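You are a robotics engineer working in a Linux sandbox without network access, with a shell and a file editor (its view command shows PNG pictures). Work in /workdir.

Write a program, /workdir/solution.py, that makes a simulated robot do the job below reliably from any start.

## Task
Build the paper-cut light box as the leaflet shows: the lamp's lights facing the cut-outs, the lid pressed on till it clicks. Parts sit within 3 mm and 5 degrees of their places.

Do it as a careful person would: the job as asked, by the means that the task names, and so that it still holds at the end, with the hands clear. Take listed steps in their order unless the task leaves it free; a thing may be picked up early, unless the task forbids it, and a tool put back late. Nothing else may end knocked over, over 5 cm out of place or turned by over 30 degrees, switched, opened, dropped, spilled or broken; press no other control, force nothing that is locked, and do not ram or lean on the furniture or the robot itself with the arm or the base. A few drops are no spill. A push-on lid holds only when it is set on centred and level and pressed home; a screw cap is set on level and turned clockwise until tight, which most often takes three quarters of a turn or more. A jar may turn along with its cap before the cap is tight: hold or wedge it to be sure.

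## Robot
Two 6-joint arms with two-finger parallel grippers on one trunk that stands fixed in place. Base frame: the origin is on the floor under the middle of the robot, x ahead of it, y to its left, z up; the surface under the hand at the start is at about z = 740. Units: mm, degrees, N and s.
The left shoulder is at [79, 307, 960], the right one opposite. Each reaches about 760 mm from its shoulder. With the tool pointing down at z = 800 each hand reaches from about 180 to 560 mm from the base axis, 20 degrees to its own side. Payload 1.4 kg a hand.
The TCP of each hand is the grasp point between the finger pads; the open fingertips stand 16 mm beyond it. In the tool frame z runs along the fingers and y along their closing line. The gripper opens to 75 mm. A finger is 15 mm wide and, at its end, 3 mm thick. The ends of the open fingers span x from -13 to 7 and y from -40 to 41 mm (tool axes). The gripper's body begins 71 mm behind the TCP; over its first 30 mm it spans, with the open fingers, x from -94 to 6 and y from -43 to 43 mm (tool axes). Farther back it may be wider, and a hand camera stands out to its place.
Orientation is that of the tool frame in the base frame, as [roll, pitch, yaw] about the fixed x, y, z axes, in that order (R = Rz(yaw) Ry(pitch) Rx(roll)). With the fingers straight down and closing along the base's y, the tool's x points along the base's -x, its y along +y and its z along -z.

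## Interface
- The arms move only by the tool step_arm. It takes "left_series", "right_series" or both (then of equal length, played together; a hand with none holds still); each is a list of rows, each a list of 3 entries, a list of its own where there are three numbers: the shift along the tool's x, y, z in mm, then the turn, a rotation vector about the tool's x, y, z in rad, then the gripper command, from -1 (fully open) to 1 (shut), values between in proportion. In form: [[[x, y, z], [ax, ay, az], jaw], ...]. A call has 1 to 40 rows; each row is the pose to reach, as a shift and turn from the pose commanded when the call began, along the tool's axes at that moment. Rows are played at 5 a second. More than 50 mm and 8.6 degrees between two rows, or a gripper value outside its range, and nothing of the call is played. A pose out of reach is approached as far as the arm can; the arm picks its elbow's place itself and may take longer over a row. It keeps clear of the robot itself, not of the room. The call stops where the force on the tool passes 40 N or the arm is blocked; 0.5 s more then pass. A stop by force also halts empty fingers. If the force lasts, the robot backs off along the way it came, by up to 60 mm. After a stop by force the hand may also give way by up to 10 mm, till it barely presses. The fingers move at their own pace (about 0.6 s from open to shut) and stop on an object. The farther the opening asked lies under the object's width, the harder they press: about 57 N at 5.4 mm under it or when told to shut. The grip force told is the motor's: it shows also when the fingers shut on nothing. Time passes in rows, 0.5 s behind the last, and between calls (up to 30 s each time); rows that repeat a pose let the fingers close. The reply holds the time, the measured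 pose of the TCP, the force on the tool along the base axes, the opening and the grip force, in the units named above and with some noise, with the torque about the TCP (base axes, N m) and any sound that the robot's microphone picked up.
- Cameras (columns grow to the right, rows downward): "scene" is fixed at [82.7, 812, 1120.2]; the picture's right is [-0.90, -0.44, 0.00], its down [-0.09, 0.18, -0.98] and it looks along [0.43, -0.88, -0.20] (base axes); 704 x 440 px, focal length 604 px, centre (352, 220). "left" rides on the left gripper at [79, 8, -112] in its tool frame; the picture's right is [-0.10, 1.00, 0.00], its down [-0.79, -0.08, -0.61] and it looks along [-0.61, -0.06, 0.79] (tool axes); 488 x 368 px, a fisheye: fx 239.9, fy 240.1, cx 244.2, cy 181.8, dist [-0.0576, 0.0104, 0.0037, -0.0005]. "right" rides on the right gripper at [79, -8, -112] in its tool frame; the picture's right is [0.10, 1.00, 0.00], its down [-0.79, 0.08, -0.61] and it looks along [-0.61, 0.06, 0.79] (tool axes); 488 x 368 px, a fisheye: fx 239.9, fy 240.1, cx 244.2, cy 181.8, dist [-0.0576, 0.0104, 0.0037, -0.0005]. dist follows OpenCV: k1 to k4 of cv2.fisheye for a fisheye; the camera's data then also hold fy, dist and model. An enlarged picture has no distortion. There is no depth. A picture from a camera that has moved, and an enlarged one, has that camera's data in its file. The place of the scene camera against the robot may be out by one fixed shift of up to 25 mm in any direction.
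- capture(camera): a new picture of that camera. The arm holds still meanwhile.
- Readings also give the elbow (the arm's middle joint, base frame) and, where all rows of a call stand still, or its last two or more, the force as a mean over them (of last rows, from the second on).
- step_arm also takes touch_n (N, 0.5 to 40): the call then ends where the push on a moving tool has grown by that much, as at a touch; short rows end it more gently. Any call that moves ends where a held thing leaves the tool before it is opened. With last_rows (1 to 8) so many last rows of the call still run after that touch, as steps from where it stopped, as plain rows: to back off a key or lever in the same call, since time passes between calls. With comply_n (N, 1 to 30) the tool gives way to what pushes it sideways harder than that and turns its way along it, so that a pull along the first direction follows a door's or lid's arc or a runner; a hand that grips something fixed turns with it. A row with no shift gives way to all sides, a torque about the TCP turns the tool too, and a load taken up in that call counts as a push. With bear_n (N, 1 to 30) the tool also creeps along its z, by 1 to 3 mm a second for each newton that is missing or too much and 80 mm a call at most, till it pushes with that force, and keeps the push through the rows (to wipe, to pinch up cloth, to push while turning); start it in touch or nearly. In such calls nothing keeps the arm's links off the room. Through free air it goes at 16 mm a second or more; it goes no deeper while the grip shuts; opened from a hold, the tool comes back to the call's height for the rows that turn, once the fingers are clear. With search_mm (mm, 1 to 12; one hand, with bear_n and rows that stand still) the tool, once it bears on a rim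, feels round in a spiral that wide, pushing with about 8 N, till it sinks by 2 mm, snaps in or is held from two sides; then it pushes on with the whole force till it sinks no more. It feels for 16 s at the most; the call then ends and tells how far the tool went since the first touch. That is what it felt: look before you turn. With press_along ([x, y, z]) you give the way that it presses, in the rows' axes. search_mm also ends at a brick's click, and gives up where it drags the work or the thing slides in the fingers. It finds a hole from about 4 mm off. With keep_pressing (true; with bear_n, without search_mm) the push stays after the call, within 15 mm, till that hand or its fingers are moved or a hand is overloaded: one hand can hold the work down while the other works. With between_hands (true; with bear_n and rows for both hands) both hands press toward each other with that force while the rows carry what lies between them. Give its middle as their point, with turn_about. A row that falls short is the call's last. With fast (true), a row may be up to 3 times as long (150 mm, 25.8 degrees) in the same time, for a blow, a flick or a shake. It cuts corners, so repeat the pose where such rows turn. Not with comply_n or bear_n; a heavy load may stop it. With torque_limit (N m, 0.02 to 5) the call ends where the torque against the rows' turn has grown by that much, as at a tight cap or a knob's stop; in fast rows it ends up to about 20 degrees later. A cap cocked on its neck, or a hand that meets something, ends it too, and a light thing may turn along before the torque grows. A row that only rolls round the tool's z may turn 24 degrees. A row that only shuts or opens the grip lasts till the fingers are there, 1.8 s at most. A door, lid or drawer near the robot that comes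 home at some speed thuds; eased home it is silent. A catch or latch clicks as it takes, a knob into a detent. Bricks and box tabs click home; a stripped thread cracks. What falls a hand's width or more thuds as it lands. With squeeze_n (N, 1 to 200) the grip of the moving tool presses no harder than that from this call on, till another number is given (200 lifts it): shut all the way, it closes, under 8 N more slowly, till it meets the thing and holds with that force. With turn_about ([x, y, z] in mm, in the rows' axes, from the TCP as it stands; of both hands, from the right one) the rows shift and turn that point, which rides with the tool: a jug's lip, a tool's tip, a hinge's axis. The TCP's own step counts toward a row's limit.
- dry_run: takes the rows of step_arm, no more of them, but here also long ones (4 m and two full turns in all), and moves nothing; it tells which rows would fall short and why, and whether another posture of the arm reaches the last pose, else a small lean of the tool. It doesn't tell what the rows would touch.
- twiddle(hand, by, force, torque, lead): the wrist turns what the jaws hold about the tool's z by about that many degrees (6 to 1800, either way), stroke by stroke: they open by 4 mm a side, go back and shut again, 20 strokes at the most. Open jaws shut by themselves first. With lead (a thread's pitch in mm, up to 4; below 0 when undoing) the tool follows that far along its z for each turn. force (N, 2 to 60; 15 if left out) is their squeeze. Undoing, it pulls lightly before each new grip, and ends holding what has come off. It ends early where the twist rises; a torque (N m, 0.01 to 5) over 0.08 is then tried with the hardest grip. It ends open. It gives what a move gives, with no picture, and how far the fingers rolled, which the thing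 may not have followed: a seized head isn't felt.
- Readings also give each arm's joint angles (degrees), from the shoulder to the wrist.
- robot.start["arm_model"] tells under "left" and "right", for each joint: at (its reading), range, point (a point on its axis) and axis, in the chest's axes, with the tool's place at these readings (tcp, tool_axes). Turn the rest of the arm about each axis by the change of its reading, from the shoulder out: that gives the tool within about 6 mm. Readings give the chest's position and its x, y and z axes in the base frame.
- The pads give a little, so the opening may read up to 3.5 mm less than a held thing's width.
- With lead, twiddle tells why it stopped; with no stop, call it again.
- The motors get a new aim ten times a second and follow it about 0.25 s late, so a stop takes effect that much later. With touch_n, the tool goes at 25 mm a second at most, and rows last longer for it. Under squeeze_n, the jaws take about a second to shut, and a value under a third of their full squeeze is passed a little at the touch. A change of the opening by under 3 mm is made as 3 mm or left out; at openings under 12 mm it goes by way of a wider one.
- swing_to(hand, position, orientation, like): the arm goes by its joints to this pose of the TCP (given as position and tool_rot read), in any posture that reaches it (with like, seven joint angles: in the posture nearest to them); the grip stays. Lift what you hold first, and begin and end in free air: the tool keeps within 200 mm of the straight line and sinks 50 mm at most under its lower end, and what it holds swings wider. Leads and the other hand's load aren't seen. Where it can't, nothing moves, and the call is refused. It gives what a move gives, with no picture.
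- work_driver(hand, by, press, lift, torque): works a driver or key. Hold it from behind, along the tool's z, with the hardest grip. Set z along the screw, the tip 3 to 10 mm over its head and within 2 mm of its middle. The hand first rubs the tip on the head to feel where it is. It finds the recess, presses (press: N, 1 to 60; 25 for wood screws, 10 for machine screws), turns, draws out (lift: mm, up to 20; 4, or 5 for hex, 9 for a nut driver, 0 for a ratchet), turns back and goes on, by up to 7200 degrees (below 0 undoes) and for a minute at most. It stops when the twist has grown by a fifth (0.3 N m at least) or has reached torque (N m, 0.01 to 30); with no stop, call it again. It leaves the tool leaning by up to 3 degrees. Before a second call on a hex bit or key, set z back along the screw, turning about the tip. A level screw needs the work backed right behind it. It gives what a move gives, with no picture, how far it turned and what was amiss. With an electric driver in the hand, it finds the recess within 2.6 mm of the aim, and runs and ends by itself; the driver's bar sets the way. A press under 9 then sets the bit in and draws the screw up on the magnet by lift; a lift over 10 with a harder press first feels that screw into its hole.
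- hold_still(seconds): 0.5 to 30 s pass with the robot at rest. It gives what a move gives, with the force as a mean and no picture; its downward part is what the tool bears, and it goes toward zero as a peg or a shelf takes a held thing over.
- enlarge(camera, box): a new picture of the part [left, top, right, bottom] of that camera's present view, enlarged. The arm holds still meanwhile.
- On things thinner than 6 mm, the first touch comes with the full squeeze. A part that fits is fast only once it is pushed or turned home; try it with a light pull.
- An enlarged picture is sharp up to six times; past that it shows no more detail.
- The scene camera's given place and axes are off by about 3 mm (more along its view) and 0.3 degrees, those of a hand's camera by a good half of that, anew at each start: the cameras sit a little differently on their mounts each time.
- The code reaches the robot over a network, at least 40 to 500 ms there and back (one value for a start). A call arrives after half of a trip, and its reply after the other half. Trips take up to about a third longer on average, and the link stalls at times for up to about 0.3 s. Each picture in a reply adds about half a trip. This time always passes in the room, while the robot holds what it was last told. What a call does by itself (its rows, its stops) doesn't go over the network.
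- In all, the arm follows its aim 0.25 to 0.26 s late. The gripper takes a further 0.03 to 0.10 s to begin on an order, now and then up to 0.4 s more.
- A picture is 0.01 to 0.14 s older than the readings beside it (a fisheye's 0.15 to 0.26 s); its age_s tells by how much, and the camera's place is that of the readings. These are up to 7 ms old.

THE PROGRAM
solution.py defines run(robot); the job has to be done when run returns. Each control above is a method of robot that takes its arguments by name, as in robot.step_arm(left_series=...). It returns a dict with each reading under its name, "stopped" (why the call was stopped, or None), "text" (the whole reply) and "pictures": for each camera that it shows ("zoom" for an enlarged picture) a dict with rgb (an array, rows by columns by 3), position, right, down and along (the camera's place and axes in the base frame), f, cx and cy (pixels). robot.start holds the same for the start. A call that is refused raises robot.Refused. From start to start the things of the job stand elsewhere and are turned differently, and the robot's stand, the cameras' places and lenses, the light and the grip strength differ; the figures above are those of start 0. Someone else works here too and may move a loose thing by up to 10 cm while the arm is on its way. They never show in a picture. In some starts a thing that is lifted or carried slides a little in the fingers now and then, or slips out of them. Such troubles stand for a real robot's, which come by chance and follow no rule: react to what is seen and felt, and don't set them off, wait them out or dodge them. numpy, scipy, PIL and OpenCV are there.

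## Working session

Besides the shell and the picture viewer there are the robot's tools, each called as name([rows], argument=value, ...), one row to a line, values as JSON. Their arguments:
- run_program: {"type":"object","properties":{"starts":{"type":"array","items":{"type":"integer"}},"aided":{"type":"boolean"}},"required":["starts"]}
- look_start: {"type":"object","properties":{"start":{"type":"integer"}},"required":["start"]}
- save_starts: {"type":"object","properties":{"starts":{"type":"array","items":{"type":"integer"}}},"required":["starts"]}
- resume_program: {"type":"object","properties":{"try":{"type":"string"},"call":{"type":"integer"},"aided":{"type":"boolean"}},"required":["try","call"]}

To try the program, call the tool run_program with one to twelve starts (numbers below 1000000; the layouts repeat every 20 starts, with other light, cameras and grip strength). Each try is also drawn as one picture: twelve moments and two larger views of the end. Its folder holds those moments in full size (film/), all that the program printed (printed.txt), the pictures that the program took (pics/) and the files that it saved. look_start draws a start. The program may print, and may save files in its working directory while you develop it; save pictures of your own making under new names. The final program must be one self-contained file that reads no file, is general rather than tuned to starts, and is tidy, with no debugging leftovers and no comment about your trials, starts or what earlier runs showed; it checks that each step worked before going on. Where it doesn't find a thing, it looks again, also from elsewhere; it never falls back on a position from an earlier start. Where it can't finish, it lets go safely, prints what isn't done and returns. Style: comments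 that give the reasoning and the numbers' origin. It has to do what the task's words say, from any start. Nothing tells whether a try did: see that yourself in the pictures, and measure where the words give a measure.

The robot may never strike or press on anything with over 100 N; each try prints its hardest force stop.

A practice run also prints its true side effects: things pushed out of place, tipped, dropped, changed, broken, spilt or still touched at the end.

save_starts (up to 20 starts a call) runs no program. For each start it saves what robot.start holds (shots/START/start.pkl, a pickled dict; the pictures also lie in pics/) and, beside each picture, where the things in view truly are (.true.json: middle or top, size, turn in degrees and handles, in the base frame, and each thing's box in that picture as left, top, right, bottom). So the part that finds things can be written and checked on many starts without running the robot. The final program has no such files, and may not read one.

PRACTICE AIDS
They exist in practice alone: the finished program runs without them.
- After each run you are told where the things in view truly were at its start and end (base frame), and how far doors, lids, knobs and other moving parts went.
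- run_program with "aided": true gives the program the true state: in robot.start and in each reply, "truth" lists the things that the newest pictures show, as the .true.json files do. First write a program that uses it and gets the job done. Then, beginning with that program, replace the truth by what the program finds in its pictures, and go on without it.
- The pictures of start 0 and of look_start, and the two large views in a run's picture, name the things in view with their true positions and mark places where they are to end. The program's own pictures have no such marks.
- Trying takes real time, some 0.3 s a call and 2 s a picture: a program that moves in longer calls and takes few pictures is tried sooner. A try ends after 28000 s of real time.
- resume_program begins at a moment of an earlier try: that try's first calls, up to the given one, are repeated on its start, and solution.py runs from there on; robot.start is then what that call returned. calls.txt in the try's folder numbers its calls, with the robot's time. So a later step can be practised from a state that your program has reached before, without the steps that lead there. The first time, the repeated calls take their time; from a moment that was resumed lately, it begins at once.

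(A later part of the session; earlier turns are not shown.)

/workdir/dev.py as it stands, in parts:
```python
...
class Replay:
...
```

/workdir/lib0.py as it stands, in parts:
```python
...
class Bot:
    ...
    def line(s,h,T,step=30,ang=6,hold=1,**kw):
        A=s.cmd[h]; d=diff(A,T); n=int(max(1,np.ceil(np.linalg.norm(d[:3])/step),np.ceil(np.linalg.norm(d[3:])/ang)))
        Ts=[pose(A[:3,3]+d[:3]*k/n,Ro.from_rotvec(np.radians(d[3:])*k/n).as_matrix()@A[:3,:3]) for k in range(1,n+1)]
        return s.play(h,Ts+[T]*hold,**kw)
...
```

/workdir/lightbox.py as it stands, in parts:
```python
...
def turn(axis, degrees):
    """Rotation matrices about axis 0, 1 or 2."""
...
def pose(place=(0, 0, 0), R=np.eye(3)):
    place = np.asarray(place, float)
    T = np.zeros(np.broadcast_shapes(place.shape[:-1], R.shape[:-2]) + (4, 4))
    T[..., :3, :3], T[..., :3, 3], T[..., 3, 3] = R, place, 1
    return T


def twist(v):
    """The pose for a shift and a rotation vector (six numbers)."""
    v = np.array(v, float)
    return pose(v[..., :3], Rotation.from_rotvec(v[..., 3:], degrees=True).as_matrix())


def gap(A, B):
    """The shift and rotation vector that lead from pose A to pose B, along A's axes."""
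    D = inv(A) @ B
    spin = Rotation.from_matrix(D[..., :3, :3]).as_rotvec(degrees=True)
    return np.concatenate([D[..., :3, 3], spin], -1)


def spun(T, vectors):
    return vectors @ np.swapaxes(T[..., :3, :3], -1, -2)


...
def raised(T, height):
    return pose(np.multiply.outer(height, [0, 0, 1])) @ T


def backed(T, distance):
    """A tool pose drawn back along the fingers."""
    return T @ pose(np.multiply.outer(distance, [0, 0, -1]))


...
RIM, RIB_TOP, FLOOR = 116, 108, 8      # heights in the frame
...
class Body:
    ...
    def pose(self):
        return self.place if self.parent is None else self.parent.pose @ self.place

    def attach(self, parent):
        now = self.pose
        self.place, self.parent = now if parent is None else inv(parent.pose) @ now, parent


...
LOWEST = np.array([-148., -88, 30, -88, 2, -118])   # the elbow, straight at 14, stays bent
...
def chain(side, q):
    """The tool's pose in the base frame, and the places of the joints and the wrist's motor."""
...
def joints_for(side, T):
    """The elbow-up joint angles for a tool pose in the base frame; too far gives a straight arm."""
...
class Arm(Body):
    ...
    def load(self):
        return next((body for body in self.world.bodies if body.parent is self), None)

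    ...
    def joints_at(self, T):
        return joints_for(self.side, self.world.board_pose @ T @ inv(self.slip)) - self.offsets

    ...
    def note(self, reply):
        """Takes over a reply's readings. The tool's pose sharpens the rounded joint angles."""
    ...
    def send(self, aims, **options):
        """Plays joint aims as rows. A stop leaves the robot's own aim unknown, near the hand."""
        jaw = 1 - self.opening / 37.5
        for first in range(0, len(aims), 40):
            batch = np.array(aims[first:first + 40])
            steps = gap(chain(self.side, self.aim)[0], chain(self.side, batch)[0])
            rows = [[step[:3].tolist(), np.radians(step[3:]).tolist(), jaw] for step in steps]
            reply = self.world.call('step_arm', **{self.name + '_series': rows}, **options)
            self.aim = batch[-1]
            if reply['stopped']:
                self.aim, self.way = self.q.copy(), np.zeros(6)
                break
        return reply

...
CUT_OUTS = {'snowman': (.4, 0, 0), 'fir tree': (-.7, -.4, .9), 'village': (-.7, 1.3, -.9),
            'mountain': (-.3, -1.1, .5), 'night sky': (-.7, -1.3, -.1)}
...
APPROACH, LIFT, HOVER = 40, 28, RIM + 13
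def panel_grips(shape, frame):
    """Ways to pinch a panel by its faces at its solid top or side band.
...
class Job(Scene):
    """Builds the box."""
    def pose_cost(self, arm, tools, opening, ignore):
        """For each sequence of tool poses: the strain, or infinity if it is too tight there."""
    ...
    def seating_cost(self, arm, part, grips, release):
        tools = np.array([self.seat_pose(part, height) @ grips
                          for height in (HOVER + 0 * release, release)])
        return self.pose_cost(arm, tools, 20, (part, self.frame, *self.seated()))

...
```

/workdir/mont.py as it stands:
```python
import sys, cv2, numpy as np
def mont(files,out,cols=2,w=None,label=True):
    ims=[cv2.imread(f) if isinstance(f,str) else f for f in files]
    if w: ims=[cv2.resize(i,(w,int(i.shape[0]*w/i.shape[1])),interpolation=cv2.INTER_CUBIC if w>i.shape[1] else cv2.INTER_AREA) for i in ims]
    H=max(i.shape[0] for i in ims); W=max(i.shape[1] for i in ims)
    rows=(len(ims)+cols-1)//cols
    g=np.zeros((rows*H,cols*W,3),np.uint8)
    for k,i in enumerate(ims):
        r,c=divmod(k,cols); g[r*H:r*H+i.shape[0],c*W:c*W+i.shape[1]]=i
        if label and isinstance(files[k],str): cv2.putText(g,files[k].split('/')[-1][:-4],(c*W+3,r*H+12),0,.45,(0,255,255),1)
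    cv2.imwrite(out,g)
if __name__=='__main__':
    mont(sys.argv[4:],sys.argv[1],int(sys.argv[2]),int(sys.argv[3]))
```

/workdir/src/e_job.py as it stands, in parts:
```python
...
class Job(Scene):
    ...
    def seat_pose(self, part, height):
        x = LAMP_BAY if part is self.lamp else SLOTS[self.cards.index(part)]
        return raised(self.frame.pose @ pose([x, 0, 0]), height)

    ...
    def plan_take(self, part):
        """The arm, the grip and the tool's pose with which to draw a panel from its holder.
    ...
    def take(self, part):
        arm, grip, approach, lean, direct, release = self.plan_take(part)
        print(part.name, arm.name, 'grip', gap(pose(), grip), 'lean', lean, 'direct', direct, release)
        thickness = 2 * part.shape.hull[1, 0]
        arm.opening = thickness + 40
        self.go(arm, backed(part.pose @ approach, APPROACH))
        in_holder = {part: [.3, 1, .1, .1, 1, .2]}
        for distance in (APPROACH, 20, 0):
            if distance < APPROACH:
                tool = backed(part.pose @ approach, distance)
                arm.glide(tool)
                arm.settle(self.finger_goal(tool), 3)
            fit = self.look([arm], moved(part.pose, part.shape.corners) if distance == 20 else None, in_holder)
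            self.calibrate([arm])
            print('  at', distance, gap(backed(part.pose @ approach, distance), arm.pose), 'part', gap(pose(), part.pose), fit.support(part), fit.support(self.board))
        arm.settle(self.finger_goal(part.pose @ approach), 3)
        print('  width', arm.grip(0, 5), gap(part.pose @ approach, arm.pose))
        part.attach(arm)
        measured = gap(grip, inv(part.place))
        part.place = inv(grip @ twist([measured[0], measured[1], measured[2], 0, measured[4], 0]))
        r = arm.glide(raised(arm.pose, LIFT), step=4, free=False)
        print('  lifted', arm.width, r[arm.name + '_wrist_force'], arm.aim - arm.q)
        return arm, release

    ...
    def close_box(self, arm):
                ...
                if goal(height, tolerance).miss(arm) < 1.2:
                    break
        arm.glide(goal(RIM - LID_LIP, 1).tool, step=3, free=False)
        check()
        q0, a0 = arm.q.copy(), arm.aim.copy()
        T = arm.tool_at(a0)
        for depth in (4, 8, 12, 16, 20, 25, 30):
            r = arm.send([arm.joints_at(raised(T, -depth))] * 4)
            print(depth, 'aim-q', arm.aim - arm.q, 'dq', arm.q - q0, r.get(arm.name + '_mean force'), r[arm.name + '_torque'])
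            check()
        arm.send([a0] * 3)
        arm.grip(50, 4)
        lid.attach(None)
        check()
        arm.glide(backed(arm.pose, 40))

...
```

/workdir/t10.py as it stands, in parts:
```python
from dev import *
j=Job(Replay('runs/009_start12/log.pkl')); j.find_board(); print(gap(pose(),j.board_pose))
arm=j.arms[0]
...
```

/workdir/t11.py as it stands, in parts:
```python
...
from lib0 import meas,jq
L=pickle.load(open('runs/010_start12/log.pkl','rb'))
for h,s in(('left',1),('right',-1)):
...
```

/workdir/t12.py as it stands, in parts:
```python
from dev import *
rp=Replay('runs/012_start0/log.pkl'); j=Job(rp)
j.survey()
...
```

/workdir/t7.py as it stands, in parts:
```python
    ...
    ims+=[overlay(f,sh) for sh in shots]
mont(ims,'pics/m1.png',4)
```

```bash
cd /workdir && cat > t8.py <<'E'
from dev import *
lay=sorted({(470,-75),(420,-25),(420,75),(520,75),(470,75),(370,-25),(520,25),(370,75),(420,25),(370,25),(320,-25),(420,125),(520,-75),(470,25),(370,-75)})
lay=[l for l in lay if l[0]>=int(sys.argv[1])]
for b in lay:
    j=Job(Replay('runs/008_start0/log.pkl')); j.bodies=[j.board,j.frame,j.lamp,*j.cards,j.lid]; j.lid.place=pose([-100,0,0])
    j.board_pose=pose([*b,748]); t=time.time(); print(b)
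    for p,n in zip(j.cards+[j.lamp],list(CUT_OUTS)+['lamp']):
        try:
            arm,G,T,lean,direct,rel=j.plan_take(p)
            print(f'   {n:10s} {arm.name:5s} th {np.degrees(np.arctan2(G[1,2],-G[2,2])):4.0f} cam {"top" if G[2,0]>0 else "low"} tcp {G[1:3,3].round()} lean {lean} {"" if direct else "HAND"} drop {rel-6}', 'dz',(p.pose@T)[0,2].round(2), arm.joints_at(p.pose@T).round(), arm.joints_at(j.seat_pose(p,HOVER)@G).round())
        except Trouble as e: print('  ',n,e)
        p.place=j.seat_pose(p,FLOOR); p.attach(j.frame)
    print('   t',time.time()-t)
E
python3 t8.py 470; python3 - <<'E'
import pickle
s=pickle.load(open('/workdir/shots/0/start.pkl','rb'))
for j in s['arm_model']['left']['joints'] if 'joints' in s['arm_model']['left'] else s['arm_model']['left'].items(): print(j)
E
```

```text
(470, -75)
   snowman    right th   36 cam top tcp [  1. 105.] lean 0  drop 24.0 dz 0.0 [-17.  52.  72.  68.  56.  69.] [ 12.  38.  67.  67.  55. 105.]
   fir tree   left  th  -72 cam low tcp [-15.  97.] lean 0  drop 28.0 dz 0.0 [  4.  26. 125.  18.  18. -78.] [ 29.  43.  70.  10.  33. -29.]
   village    right th   40 cam top tcp [-10. 104.] lean 0  drop 24.0 dz 0.0 [-25.  36. 104.  59.  54.  58.] [  9.  44.  58.  70.  51. 102.]
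   mountain   left  th  -72 cam low tcp [-35.  97.] lean 0  drop 28.0 dz 0.0 [  5.  62.  59.  46.  19. -76.] [ 29.  53.  54.  17.  34. -29.]
   night sky  left  th  -72 cam low tcp [-5. 97.] lean 0  drop 28.0 dz 0.0 [  1.  43.  95.  38.  18. -85.] [ 26.  53.  53.  21.  31. -33.]
   lamp       right th   68 cam low tcp [35. 91.] lean 12  drop 34.0 dz 0.21 [-11.  62.  58.  56.  22. -91.] [ 14.  52.  48.  49.  26. -57.]
   t 4.70713996887207
(470, 25)
   snowman    right th   60 cam low tcp [-4. 95.] lean 0  drop 32.0 dz 0.0 [ -3.  46.  83.  57.  30. -97.] [ 25.  38.  69.  37.  38. -48.]
   fir tree   left  th  -40 cam top tcp [ 20. 104.] lean 0  drop 24.0 dz 0.0 [-19.  33. 110.  52.  53.  66.] [ 14.  42.  63.  63.  51. 108.]
   village    left  th  -56 cam low tcp [ 3. 96.] lean 0  drop 32.0 dz 0.0 [ 50.  49.  82.   1.  58. -25.] [ 19.  44.  55.  55.  38. -58.]
   mountain   left  th  -64 cam low tcp [-46.  94.] lean 4  drop 32.0 dz 0.07 [ -4.  62.  55.  62.  26. -91.] [ 22.  47.  56.  39.  33. -47.]
   night sky  left  th  -48 cam top tcp [ 22. 103.] lean 0  drop 34.0 dz 0.0 [-17.  54.  78.  66.  45.  66.] [ 12.  52.  49.  66.  43. 107.]
   lamp       right th   72 cam low tcp [ 5. 95.] lean 8  drop 30.0 dz 0.14 [ -4.  60.  63.  45.  18. -80.] [ 20.  53.  52.  29.  27. -40.]
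   t 4.816717863082886
(470, 75)
   snowman    right th   72 cam low tcp [ 5. 97.] lean 0  drop 28.0 dz 0.0 [  1.  46.  89.  41.  18. -86.] [ 28.  39.  77.   8.  33. -30.]
   fir tree   left  th  -40 cam top tcp [ 10. 104.] lean 0  drop 24.0 dz 0.0 [-25.  36. 104.  59.  54.  58.] [  9.  41.  65.  67.  51. 102.]
   village    right th   72 cam low tcp [ 5. 97.] lean 0  drop 28.0 dz 0.0 [  2.  27. 123.  24.  18. -84.] [ 27.  45.  67.  14.  32. -31.]
   mountain   left  th  -60 cam low tcp [-46.  95.] lean 8  drop 32.0 dz 0.14 [ -9.  59.  58.  62.  30. -94.] [ 17.  46.  54.  53.  34. -58.]
   night sky  left  th  -40 cam top tcp [10. 99.] lean 0  drop 30.0 dz 0.0 [-20.  53.  74.  69.  53.  65.] [  9.  54.  42.  77.  51. 101.]
   lamp       right th   76 cam low tcp [ 4. 94.] lean 4  drop 30.0 dz 0.07 [  0.  62.  62.  38.  15. -73.] [ 24.  56.  52.  13.  28. -28.]
   t 4.894006967544556
(520, -75)
   snowman    right th   44 cam top tcp [-11. 104.] lean 8  drop 30.0 dz 0.14 [-19.  61.  60.  67.  46.  71.] [  8.  52.  47.  74.  47. 101.]
   fir tree   left  th  -72 cam low tcp [-5. 97.] lean 0  drop 28.0 dz 0.0 [  2.  35. 109.  31.  18. -85.] [ 25.  56.  46.  25.  31. -33.]
   village    right th   56 cam top tcp [-13.  96.] lean 4  drop 56.0 dz 0.07 [-26.  54.  87.  68.  39.  52.] [  6.  61.  39.  72.  34. 100.]
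   mountain   left  th  -80 cam low tcp [  6. 100.] lean 8  drop 24.0 dz 0.14 [ -1.  65.  60.  20.  12. -56.] [ 22.  59.  48.   8.  24. -23.]
   night sky  left  th  -80 cam low tcp [ 16. 100.] lean 4  drop 24.0 dz 0.07 [ -3.  52.  83.  38.  10. -83.] [ 21.  63.  40.  13.  23. -25.]
   lamp       right th   12 cam low tcp [-43. 101.] lean 20 HAND drop 30.0 dz 0.34 [ -4.  58.  51.  52.  77. -89.] [ 19.  65.  14.  97.  79. -71.]
   t 3.26037335395813
(520, 25)
   snowman    right th   68 cam low tcp [35. 93.] lean 0  drop 32.0 dz 0.0 [ -0.  58.  65.  58.  22. -91.] [ 25.  52.  51.  31.  33. -39.]
   fir tree   left  th  -52 cam top tcp [ 13. 107.] lean 0  drop 38.0 dz 0.0 [-18.  47.  93.  62.  41.  62.] [ 12.  56.  45.  65.  40. 109.]
   village    right th   72 cam low tcp [25. 92.] lean 4  drop 34.0 dz 0.07 [ -3.  34. 112.  30.  18. -88.] [ 22.  58.  44.  29.  28. -38.]
   mountain   left  th  -76 cam low tcp [-4. 96.] lean 16  drop 28.0 dz 0.28 [-10.  63.  62.  30.  15. -68.] [ 14.  55.  49.  32.  20. -45.]
   night sky  left  th  -80 cam low tcp [  6. 100.] lean 16  drop 24.0 dz 0.28 [-14.  47.  93.  28.  10. -80.] [ 12.  57.  49.  25.  15. -40.]
   lamp       right th   72 cam low tcp [-35.  95.] lean 16 HAND drop 30.0 dz 0.28 [ -8.  65.  55.  34.  19. -67.] [ 15.  72.  14.  56.  23. -50.]
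   t 3.3688929080963135
(520, 75)
   snowman    right th   72 cam low tcp [ 5. 97.] lean 0  drop 28.0 dz 0.0 [  1.  57.  69.  51.  18. -86.] [ 26.  52.  55.  20.  31. -33.]
   fir tree   left  th  -48 cam top tcp [12. 98.] lean 0  drop 42.0 dz 0.0 [-24.  50.  86.  68.  47.  56.] [  7.  57.  42.  74.  42. 100.]
   village    right th   76 cam low tcp [ 4. 96.] lean 0  drop 28.0 dz 0.0 [  1.  37. 109.  32.  14. -88.] [ 24.  58.  47.  17.  28. -28.]
   mountain   left  th  -76 cam low tcp [-4. 96.] lean 20  drop 28.0 dz 0.34 [-15.  63.  60.  35.  14. -72.] [  9.  56.  44.  49.  16. -58.]
   night sky  left  th  -12 cam low tcp [ 43. 103.] lean 0 HAND drop 28.0 dz 0.0 [ -4.  49.  64.  68.  78. -94.] [ 19.  64.  14.  98.  79. -70.]
   lamp       right th   72 cam low tcp [-35.  95.] lean 12 HAND drop 30.0 dz 0.21 [ -3.  67.  52.  33.  20. -64.] [ 19.  73.  14.  48.  26. -41.]
   t 3.2635245323181152
('at', [-19.55, 7.2, 0.0, 91.91, 81.48, 90.61, -18.99])
('range', [[-148.0, 173.0], [-88.0, 118.0], [0.0, 0.0], [2.0, 175.0], [-88.0, 88.0], [2.0, 178.0], [-118.0, 118.0]])
('point', [[60.0, 300.0, -40.9], [78.9, 306.7, 0.0], [78.9, 306.7, 0.0], [110.0, 317.8, 261.9], [347.0, 401.9, 282.3], [383.4, 414.9, 207.9], [345.8, 401.9, 173.0]])
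('axis', [[0.0, 0.0, -1.0], [-0.3347, 0.9423, 0.0], [0.0, 0.0, 0.0], [-0.3347, 0.9423, 0.0], [-0.3347, 0.9423, 0.0], [0.9423, 0.3347, -0.0104], [0.0134, -0.0065, 0.9999]])
('slides', [False, False, False, False, False, False, False])
('tcp', [300.0, 402.3, 42.6])
('tool_axes', [[-0.9999, -0.0098, 0.0133], [-0.0097, 0.9999, 0.0067], [-0.0134, 0.0065, -0.9999]])
```

```bash
cd /workdir && cat > t13.py <<'E'
from dev import *
import lightbox
lb.LOWEST[2]=float(sys.argv[1])
for b in [(520,-75),(520,25),(520,75)]:
    j=Job(Replay('runs/008_start0/log.pkl')); j.bodies=[j.board,j.frame,j.lamp,*j.cards,j.lid]; j.lid.place=pose([-100,0,0])
    j.board_pose=pose([*b,748]); print(b)
    for p,n in zip(j.cards+[j.lamp],list(CUT_OUTS)+['lamp']):
        grips,release,cost=panel_grips(p.shape,j.frame.shape)
        for arm in j.arms:
            sc=cost+j.seating_cost(arm,p,grips,release)
            able=np.flatnonzero(np.isfinite(sc))
            out=[]
            if len(able):
              for yaw in (0,6,12,18,24,30,36):
                for tilt in (0,4):
                  for s in (1,-1):
                    piv=pose(grips[able,:3,3])
                    tools=p.pose@piv@pose(R=turn(2,s*yaw)@turn(1,-tilt))@inv(piv)@grips[able]
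                    c=sc[able]+j.pose_cost(arm,np.array([backed(tools,APPROACH),tools,raised(tools,LIFT)]),45,(p,))
                    if np.isfinite(c).any():
                        k=c.argmin(); G=grips[able[k]]
                        out.append((c[k]+.3*yaw+.7*tilt,f'yaw {s*yaw} tilt {tilt} c {c[k]:.1f} th {np.degrees(np.arctan2(G[1,2],-G[2,2])):4.0f} cam {"top" if G[2,0]>0 else "low"} tcp {G[1:3,3].round()} drop {release[able[k]]-6} {arm.joints_at(tools[k]).round()} {arm.joints_at(j.seat_pose(p,HOVER)@G).round()}'))
            print(f'  {n:10s}{arm.name:6s} seat {len(able):4d} ',min(out)[1] if out else '')
        p.place=j.seat_pose(p,FLOOR); p.attach(j.frame)
E
python3 t13.py 30; python3 t13.py 18 | grep -E "lamp|sky|\("
```

```text
(520, -75)
  snowman   left   seat   20  
  snowman   right  seat  347  yaw -12 tilt 0 c 6.0 th   64 cam low tcp [16. 94.] drop 32.0 [-14.  54.  69.  60.  26. -94.] [ 13.  48.  53.  55.  29. -63.]
  fir tree  left   seat   94  yaw 0 tilt 0 c 7.0 th  -72 cam low tcp [-5. 97.] drop 28.0 [  2.  35. 109.  31.  18. -85.] [ 25.  56.  46.  25.  31. -33.]
  fir tree  right  seat  257  yaw 0 tilt 0 c 7.8 th   68 cam low tcp [35. 98.] drop 28.0 [ 43.  53.  83. -15.  47. -22.] [ 14.  50.  50.  49.  26. -57.]
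  village   left   seat   73  yaw 36 tilt 0 c 8.0 th  -76 cam low tcp [-4. 96.] drop 28.0 [ 60.  67.  64. -27.  96.   1.] [ 24.  58.  47.  17.  28. -28.]
  village   right  seat  113  yaw -18 tilt 0 c 6.9 th   72 cam low tcp [35. 97.] drop 28.0 [-18.  31. 116.  31.  18. -88.] [ 13.  53.  49.  44.  22. -54.]
  mountain  left   seat   58  yaw 12 tilt 0 c 8.0 th  -76 cam low tcp [36. 96.] drop 28.0 [ -4.  63.  61.  25.  16. -58.] [ 20.  59.  45.  23.  24. -34.]
  mountain  right  seat   42  
  night sky left   seat   44  yaw 6 tilt 0 c 11.2 th  -80 cam low tcp [ 26. 100.] drop 24.0 [ -4.  50.  86.  32.  10. -78.] [ 20.  62.  42.  13.  22. -26.]
  night sky right  seat    6  
  lamp      left   seat   28  
  lamp      right  seat    2  
(520, 25)
  snowman   left   seat  146  yaw 18 tilt 0 c 9.1 th  -72 cam low tcp [-25.  97.] drop 28.0 [ 42.  73.  48. -10.  61. -10.] [ 18.  45.  64.  27.  25. -44.]
  snowman   right  seat  182  yaw 0 tilt 0 c 6.4 th   68 cam low tcp [35. 93.] drop 32.0 [ -0.  58.  65.  58.  22. -91.] [ 25.  52.  51.  31.  33. -39.]
  fir tree  left   seat  179  yaw 0 tilt 0 c 7.9 th  -52 cam top tcp [ 13. 107.] drop 38.0 [-18.  47.  93.  62.  41.  62.] [ 12.  56.  45.  65.  40. 109.]
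  fir tree  right  seat  149  yaw 0 tilt 0 c 10.1 th   64 cam low tcp [-44.  94.] drop 32.0 [ 45.  56.  74.  -5.  51. -23.] [ 17.  53.  44.  52.  31. -55.]
  village   left   seat  126  yaw 0 tilt 0 c 11.8 th  -68 cam low tcp [-35.  93.] drop 32.0 [ 47.  61.  68. -10.  51. -19.] [ 19.  58.  39.  45.  29. -48.]
  village   right  seat  100  yaw -6 tilt 0 c 7.2 th   72 cam low tcp [15. 92.] drop 34.0 [ -5.  34. 113.  29.  18. -86.] [ 21.  56.  46.  30.  27. -39.]
  mountain  left   seat   83  yaw 18 tilt 0 c 6.5 th  -76 cam low tcp [-4. 96.] drop 28.0 [-10.  61.  65.  24.  16. -59.] [ 14.  55.  49.  32.  20. -45.]
  mountain  right  seat   67  
  night sky left   seat   56  yaw 18 tilt 0 c 9.1 th  -80 cam low tcp [  6. 100.] drop 24.0 [-14.  45.  98.  16.  11. -68.] [ 12.  57.  49.  25.  15. -40.]
  night sky right  seat    0  
  lamp      left   seat   26  
  lamp      right  seat   31  
(520, 75)
  snowman   left   seat  180  yaw 18 tilt 0 c 6.8 th  -68 cam low tcp [-35.  93.] drop 32.0 [ 39.  66.  59.  -9.  60. -14.] [ 14.  46.  59.  43.  26. -56.]
  snowman   right  seat  115  yaw 0 tilt 0 c 5.7 th   72 cam low tcp [ 5. 97.] drop 28.0 [  1.  57.  69.  51.  18. -86.] [ 26.  52.  55.  20.  31. -33.]
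  fir tree  left   seat  174  yaw 0 tilt 0 c 9.1 th  -48 cam top tcp [12. 98.] drop 42.0 [-24.  50.  86.  68.  47.  56.] [  7.  57.  42.  74.  42. 100.]
  fir tree  right  seat   94  yaw 0 tilt 0 c 11.9 th   64 cam low tcp [-64.  94.] drop 32.0 [ 48.  61.  63.  -1.  53. -22.] [ 20.  55.  40.  49.  32. -50.]
  village   left   seat   97  yaw 0 tilt 0 c 10.7 th  -68 cam low tcp [-35.  98.] drop 28.0 [ 43.  53.  83. -15.  47. -22.] [ 13.  56.  40.  54.  26. -57.]
  village   right  seat   73  yaw -6 tilt 0 c 6.5 th   76 cam low tcp [-16.  96.] drop 28.0 [ -2.  33. 117.  16.  14. -76.] [ 22.  56.  51.  17.  26. -31.]
  mountain  left   seat   49  yaw 24 tilt 0 c 8.1 th  -76 cam low tcp [-4. 96.] drop 28.0 [-15.  59.  69.  19.  17. -57.] [  9.  56.  44.  49.  16. -58.]
  mountain  right  seat   58  
  night sky left   seat   13  yaw 24 tilt 0 c 11.8 th  -80 cam low tcp [  6. 100.] drop 24.0 [-20.  45.  98.  17.  11. -69.] [  7.  60.  40.  47.  12. -56.]
  night sky right  seat    0  
  lamp      left   seat    2  
  lamp      right  seat   28  
(520, -75)
  night sky left   seat   55  yaw 6 tilt 0 c 8.2 th  -76 cam low tcp [36. 96.] drop 28.0 [ -5.  51.  83.  40.  14. -84.] [ 19.  65.  32.  30.  24. -35.]
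  night sky right  seat   13  yaw -12 tilt 0 c 15.6 th   76 cam low tcp [ 4. 96.] drop 28.0 [ 35.  61.  76. -28.  49. -13.] [  8.  64.  30.  56.  16. -59.]
  lamp      left   seat   42  
  lamp      right  seat    7  
(520, 25)
  night sky left   seat   88  yaw 12 tilt 0 c 7.5 th  -76 cam low tcp [-4. 96.] drop 28.0 [-12.  51.  83.  47.  14. -90.] [ 13.  61.  38.  38.  19. -45.]
  night sky right  seat    1  yaw -12 tilt 0 c 14.5 th   76 cam low tcp [ 4. 96.] drop 28.0 [ 43.  79.  39. -11.  56. -10.] [ 18.  64.  34.  30.  23. -36.]
  lamp      left   seat   41  
  lamp      right  seat   48  yaw -18 tilt 0 c 10.0 th   80 cam low tcp [-16.  98.] drop 26.0 [ -7.  62.  70.   1.  15. -42.] [ 15.  66.  33.  24.  18. -32.]
(520, 75)
  night sky left   seat   32  yaw 18 tilt 0 c 10.2 th  -76 cam low tcp [-4. 96.] drop 28.0 [-18.  51.  83.  48.  14. -91.] [  8.  64.  30.  56.  16. -59.]
  night sky right  seat    0  
  lamp      left   seat    7  
  lamp      right  seat   42  yaw -12 tilt 0 c 12.5 th   80 cam low tcp [-46.  98.] drop 26.0 [ -5.  68.  55.  23.  12. -55.] [ 17.  68.  29.  23.  20. -29.]
```

```bash
cd /workdir && cat > t14.py <<'E'
from dev import *
import glob,json
# joint stiffness from logs: K*(aim-q) = J^T W
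rows=[]
for f in ['runs/010_start12','runs/011_start12','runs/012_start12','runs/012_start0','runs/009_start12']:
    if not os.path.exists(f+'/log.pkl'): continue
    log=pickle.load(open(f+'/log.pkl','rb'))
    j=Job(Replay(f+'/log.pkl'))
    cmd={a.name:chain(a.side,a.q)[0] for a in j.arms}
    for n,k,o in log[1:]:
        if n!='step_arm': continue
        if o['stopped']: break
        for a in j.arms:
            s=k.get(a.name+'_series')
            if s:
                cmd[a.name]=cmd[a.name]@twist(np.r_[s[-1][0],np.degrees(s[-1][1])])
                a.note(o); aim=joints_for(a.side,cmd[a.name])
                T=chain(a.side,a.q+np.r_[np.zeros((1,6)),np.eye(6)*.01])[0]
                g=gap(T[0],T[1:])/.01
                J=np.c_[spun(T[0],g[:,:3])*180/np.pi/1000,spun(T[0],g[:,3:])]
                F=o.get(a.name+'_mean force') or o[a.name+'_wrist_force']
                rows.append((aim-a.q,J@np.r_[F,o[a.name+'_torque']],a.q,int(f[5:8])))
d=np.array([r[0] for r in rows]); t=np.array([r[1] for r in rows]); print(len(d))
import matplotlib; matplotlib.use('Agg')
import matplotlib.pyplot as plt
fig,ax=plt.subplots(2,3,figsize=(14,8))
for i in range(6):
    p=np.polyfit(d[:,i],-t[:,i],1); print(i+1,'Nm/deg',p,'Nm/rad',p[0]*57.3,'res',np.std(-t[:,i]-np.polyval(p,d[:,i])))
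    ax.flat[i].scatter(d[:,i],-t[:,i],c=[r[3] for r in rows],s=8)
plt.savefig('pics/m1.png')
E
python3 t14.py; python3 - <<'E'
import json,glob
for s in range(20):
    f=glob.glob(f'/workdir/shots/{s}/**/*scene*.true.json',recursive=True)
    d=json.load(open(f[0]))
    d=d if isinstance(d,list) else d.get('things',d)
    print(s,[(t.get('turn'),t.get('middle') or t.get('top')) for t in d if 'lid' in t['name']] , [t.get('turn') for t in d])
E
```

```text
183
0 [(None, None)] [None, None, None, None, None, None, None, None, None]
1 [(None, None)] [None, None, None, None, None, None, None, None, None]
2 [(None, None)] [None, None, None, None, None, None, None, None, None, None]
3 [(None, None)] [None, None, None, None, None, None, None]
4 [(None, None)] [None, None, None, None, None, None, None]
5 [(None, None)] [None, None, None, None, None, None, None, None, None, None]
6 [(None, None)] [None, None, None, None, None, None, None]
7 [(None, None)] [None, None, None, None, None, None, None, None, None, None]
8 [(None, None)] [None, None, None, None, None, None, None, None, None]
9 [(None, None)] [None, None, None, None, None, None, None, None, None, None]
10 [(None, None)] [None, None, None, None, None, None, None, None, None, None]
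11 [(None, None)] [None, None, None, None, None, None, None, None, None, None]
12 [(None, None)] [None, None, None, None, None, None, None, None, None, None]
13 [(None, None)] [None, None, None, None, None, None, None, None, None, None]
14 [(None, None)] [None, None, None, None, None, None, None]
15 [(None, None)] [None, None, None, None, None, None, None]
16 [(None, None)] [None, None, None, None, None, None, None, None, None]
17 [(None, None)] [None, None, None, None, None, None, None]
18 [(None, None)] [None, None, None, None, None, None, None, None, None, None]
19 [(None, None)] [None, None, None, None, None, None, None, None, None]Traceback (most recent call last):
  File "/workdir/t14.py", line 24, in <module>
    import matplotlib; matplotlib.use('Agg')
    ^^^^^^^^^^^^^^^^^
ModuleNotFoundError: No module named 'matplotlib'
```

```bash
cd /workdir && python3 - <<'E'
import re
s=open('t14.py').read()
s=s[:s.index('import matplotlib')]+'''
im=np.full((800,1500,3),255,np.uint8)
for i in range(6):
    p=np.polyfit(d[:,i],-t[:,i],1); print(i+1,'Nm/deg',p,'Nm/rad',p[0]*57.3,'res',np.std(-t[:,i]-np.polyval(p,d[:,i])))
    x=d[:,i]/abs(d[:,i]).max()*230+250+500*(i%3); y=t[:,i]/abs(t[:,i]).max()*180+200+400*(i//3)
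    for a,b,r in zip(x,y,rows): cv2.circle(im,(int(a),int(b)),2,[(255,0,0),(0,160,0),(0,0,255),(0,0,0)][r[3]%4],-1)
    cv2.putText(im,f'J{i+1} dmax {abs(d[:,i]).max():.2f} tmax {abs(t[:,i]).max():.2f}',(500*(i%3)+10,400*(i//3)+15),0,.5,(0,0,0))
    cv2.line(im,(500*(i%3),200+400*(i//3)),(500*(i%3)+480,200+400*(i//3)),(200,200,200)); cv2.line(im,(500*(i%3)+250,400*(i//3)),(500*(i%3)+250,380+400*(i//3)),(200,200,200))
cv2.imwrite('pics/m1.png',im)
'''
open('t14.py','w').write(s)
E
python3 t14.py; python3 - <<'E'
import json,glob
for s in range(20):
    f=glob.glob(f'/workdir/shots/{s}/**/*scene*.true.json',recursive=True)
    d=json.load(open(f[0]))
    d=d if isinstance(d,list) else d.get('things',d)
    print(s,[t for t in d if 'lid' in t['name']])
E
```

```text
183
1 Nm/deg [0.71 0.13] Nm/rad 40.54736244833362 res 0.7183131297375928
2 Nm/deg [0.34 0.43] Nm/rad 19.663113070803856 res 1.1078309513258195
3 Nm/deg [1.78 0.44] Nm/rad 101.80610049872666 res 1.0169653132056469
4 Nm/deg [-0.46  0.34] Nm/rad -26.22116616791181 res 1.2325710871871642
5 Nm/deg [ 0.16 -0.03] Nm/rad 9.13582196997526 res 0.2288007348606335
6 Nm/deg [0.02 0.03] Nm/rad 0.8658768624365668 res 0.2693775563740485
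0 [{'name': 'light box lid', 'centre': [384.0, -117.0, 767.0], 'size': [156.0, 96.0, 38.0], 'yaw': 53.0, 'tilt': 0, 'foot_top_z': [748.0, 786.0], 'box': [387, 295, 494, 334]}]
1 [{'name': 'light box lid', 'centre': [320.0, -85.0, 767.0], 'size': [156.0, 96.0, 38.0], 'yaw': -161.0, 'tilt': 0, 'foot_top_z': [748.0, 786.0], 'box': [347, 210, 403, 285]}]
2 [{'name': 'light box lid', 'centre': [313.0, 58.0, 767.0], 'size': [156.0, 96.0, 38.0], 'yaw': 91.0, 'tilt': 0, 'foot_top_z': [748.0, 786.0], 'box': [320, 284, 396, 322]}]
3 [{'name': 'light box lid', 'centre': [450.0, 84.0, 767.0], 'size': [156.0, 96.0, 38.0], 'yaw': 75.0, 'tilt': 0, 'foot_top_z': [748.0, 786.0], 'box': [314, 267, 394, 297]}]
4 [{'name': 'light box lid', 'centre': [378.0, 145.0, 767.0], 'size': [156.0, 96.0, 38.0], 'yaw': -176.0, 'tilt': 0, 'foot_top_z': [748.0, 786.0], 'box': [335, 252, 374, 268]}]
5 [{'name': 'light box lid', 'centre': [290.0, -25.0, 767.0], 'size': [156.0, 96.0, 38.0], 'yaw': -90.0, 'tilt': 0, 'foot_top_z': [748.0, 786.0], 'box': [319, 263, 386, 309]}]
6 [{'name': 'light box lid', 'centre': [440.0, 25.0, 767.0], 'size': [156.0, 96.0, 38.0], 'yaw': -90.0, 'tilt': 0, 'foot_top_z': [748.0, 786.0], 'box': [330, 258, 399, 298]}]
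7 [{'name': 'light box lid', 'centre': [269.0, 87.0, 767.0], 'size': [156.0, 96.0, 38.0], 'yaw': 57.0, 'tilt': 0, 'foot_top_z': [748.0, 786.0], 'box': [323, 278, 456, 344]}]
8 [{'name': 'light box lid', 'centre': [316.0, 4.0, 767.0], 'size': [156.0, 96.0, 38.0], 'yaw': 171.0, 'tilt': 0, 'foot_top_z': [748.0, 786.0], 'box': [398, 288, 530, 353]}]
9 [{'name': 'light box lid', 'centre': [290.0, 25.0, 767.0], 'size': [156.0, 96.0, 38.0], 'yaw': -90.0, 'tilt': 0, 'foot_top_z': [748.0, 786.0], 'box': [315, 273, 405, 347]}]
10 [{'name': 'light box lid', 'centre': [240.0, -25.0, 767.0], 'size': [156.0, 96.0, 38.0], 'yaw': -90.0, 'tilt': 0, 'foot_top_z': [748.0, 786.0], 'box': [300, 223, 366, 292]}]
11 [{'name': 'light box lid', 'centre': [290.0, 25.0, 767.0], 'size': [156.0, 96.0, 38.0], 'yaw': -90.0, 'tilt': 0, 'foot_top_z': [748.0, 786.0], 'box': [315, 287, 378, 319]}]
12 [{'name': 'light box lid', 'centre': [296.0, 29.0, 767.0], 'size': [156.0, 96.0, 38.0], 'yaw': -76.0, 'tilt': 0, 'foot_top_z': [748.0, 786.0], 'box': [392, 305, 469, 373]}]
13 [{'name': 'light box lid', 'centre': [290.0, 25.0, 767.0], 'size': [156.0, 96.0, 38.0], 'yaw': -90.0, 'tilt': 0, 'foot_top_z': [748.0, 786.0], 'box': [314, 259, 408, 332]}]
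14 [{'name': 'light box lid', 'centre': [299.0, 163.0, 767.0], 'size': [156.0, 96.0, 38.0], 'yaw': -83.0, 'tilt': 0, 'foot_top_z': [748.0, 786.0], 'box': [353, 285, 423, 350]}]
15 [{'name': 'light box lid', 'centre': [410.0, -50.0, 767.0], 'size': [156.0, 96.0, 38.0], 'yaw': -103.0, 'tilt': 0, 'foot_top_z': [748.0, 786.0], 'box': [340, 259, 393, 280]}]
16 [{'name': 'light box lid', 'centre': [374.0, 33.0, 767.0], 'size': [156.0, 96.0, 38.0], 'yaw': -80.0, 'tilt': 0, 'foot_top_z': [748.0, 786.0], 'box': [299, 190, 361, 258]}]
17 [{'name': 'light box lid', 'centre': [440.0, 75.0, 767.0], 'size': [156.0, 96.0, 38.0], 'yaw': -90.0, 'tilt': 0, 'foot_top_z': [748.0, 786.0], 'box': [349, 247, 380, 261]}]
18 [{'name': 'light box lid', 'centre': [278.0, 59.0, 767.0], 'size': [156.0, 96.0, 38.0], 'yaw': -144.0, 'tilt': 0, 'foot_top_z': [748.0, 786.0], 'box': [311, 284, 444, 341]}]
19 [{'name': 'light box lid', 'centre': [275.0, -119.0, 767.0], 'size': [156.0, 96.0, 38.0], 'yaw': -98.0, 'tilt': 0, 'foot_top_z': [748.0, 786.0], 'box': [305, 206, 402, 296]}]
```

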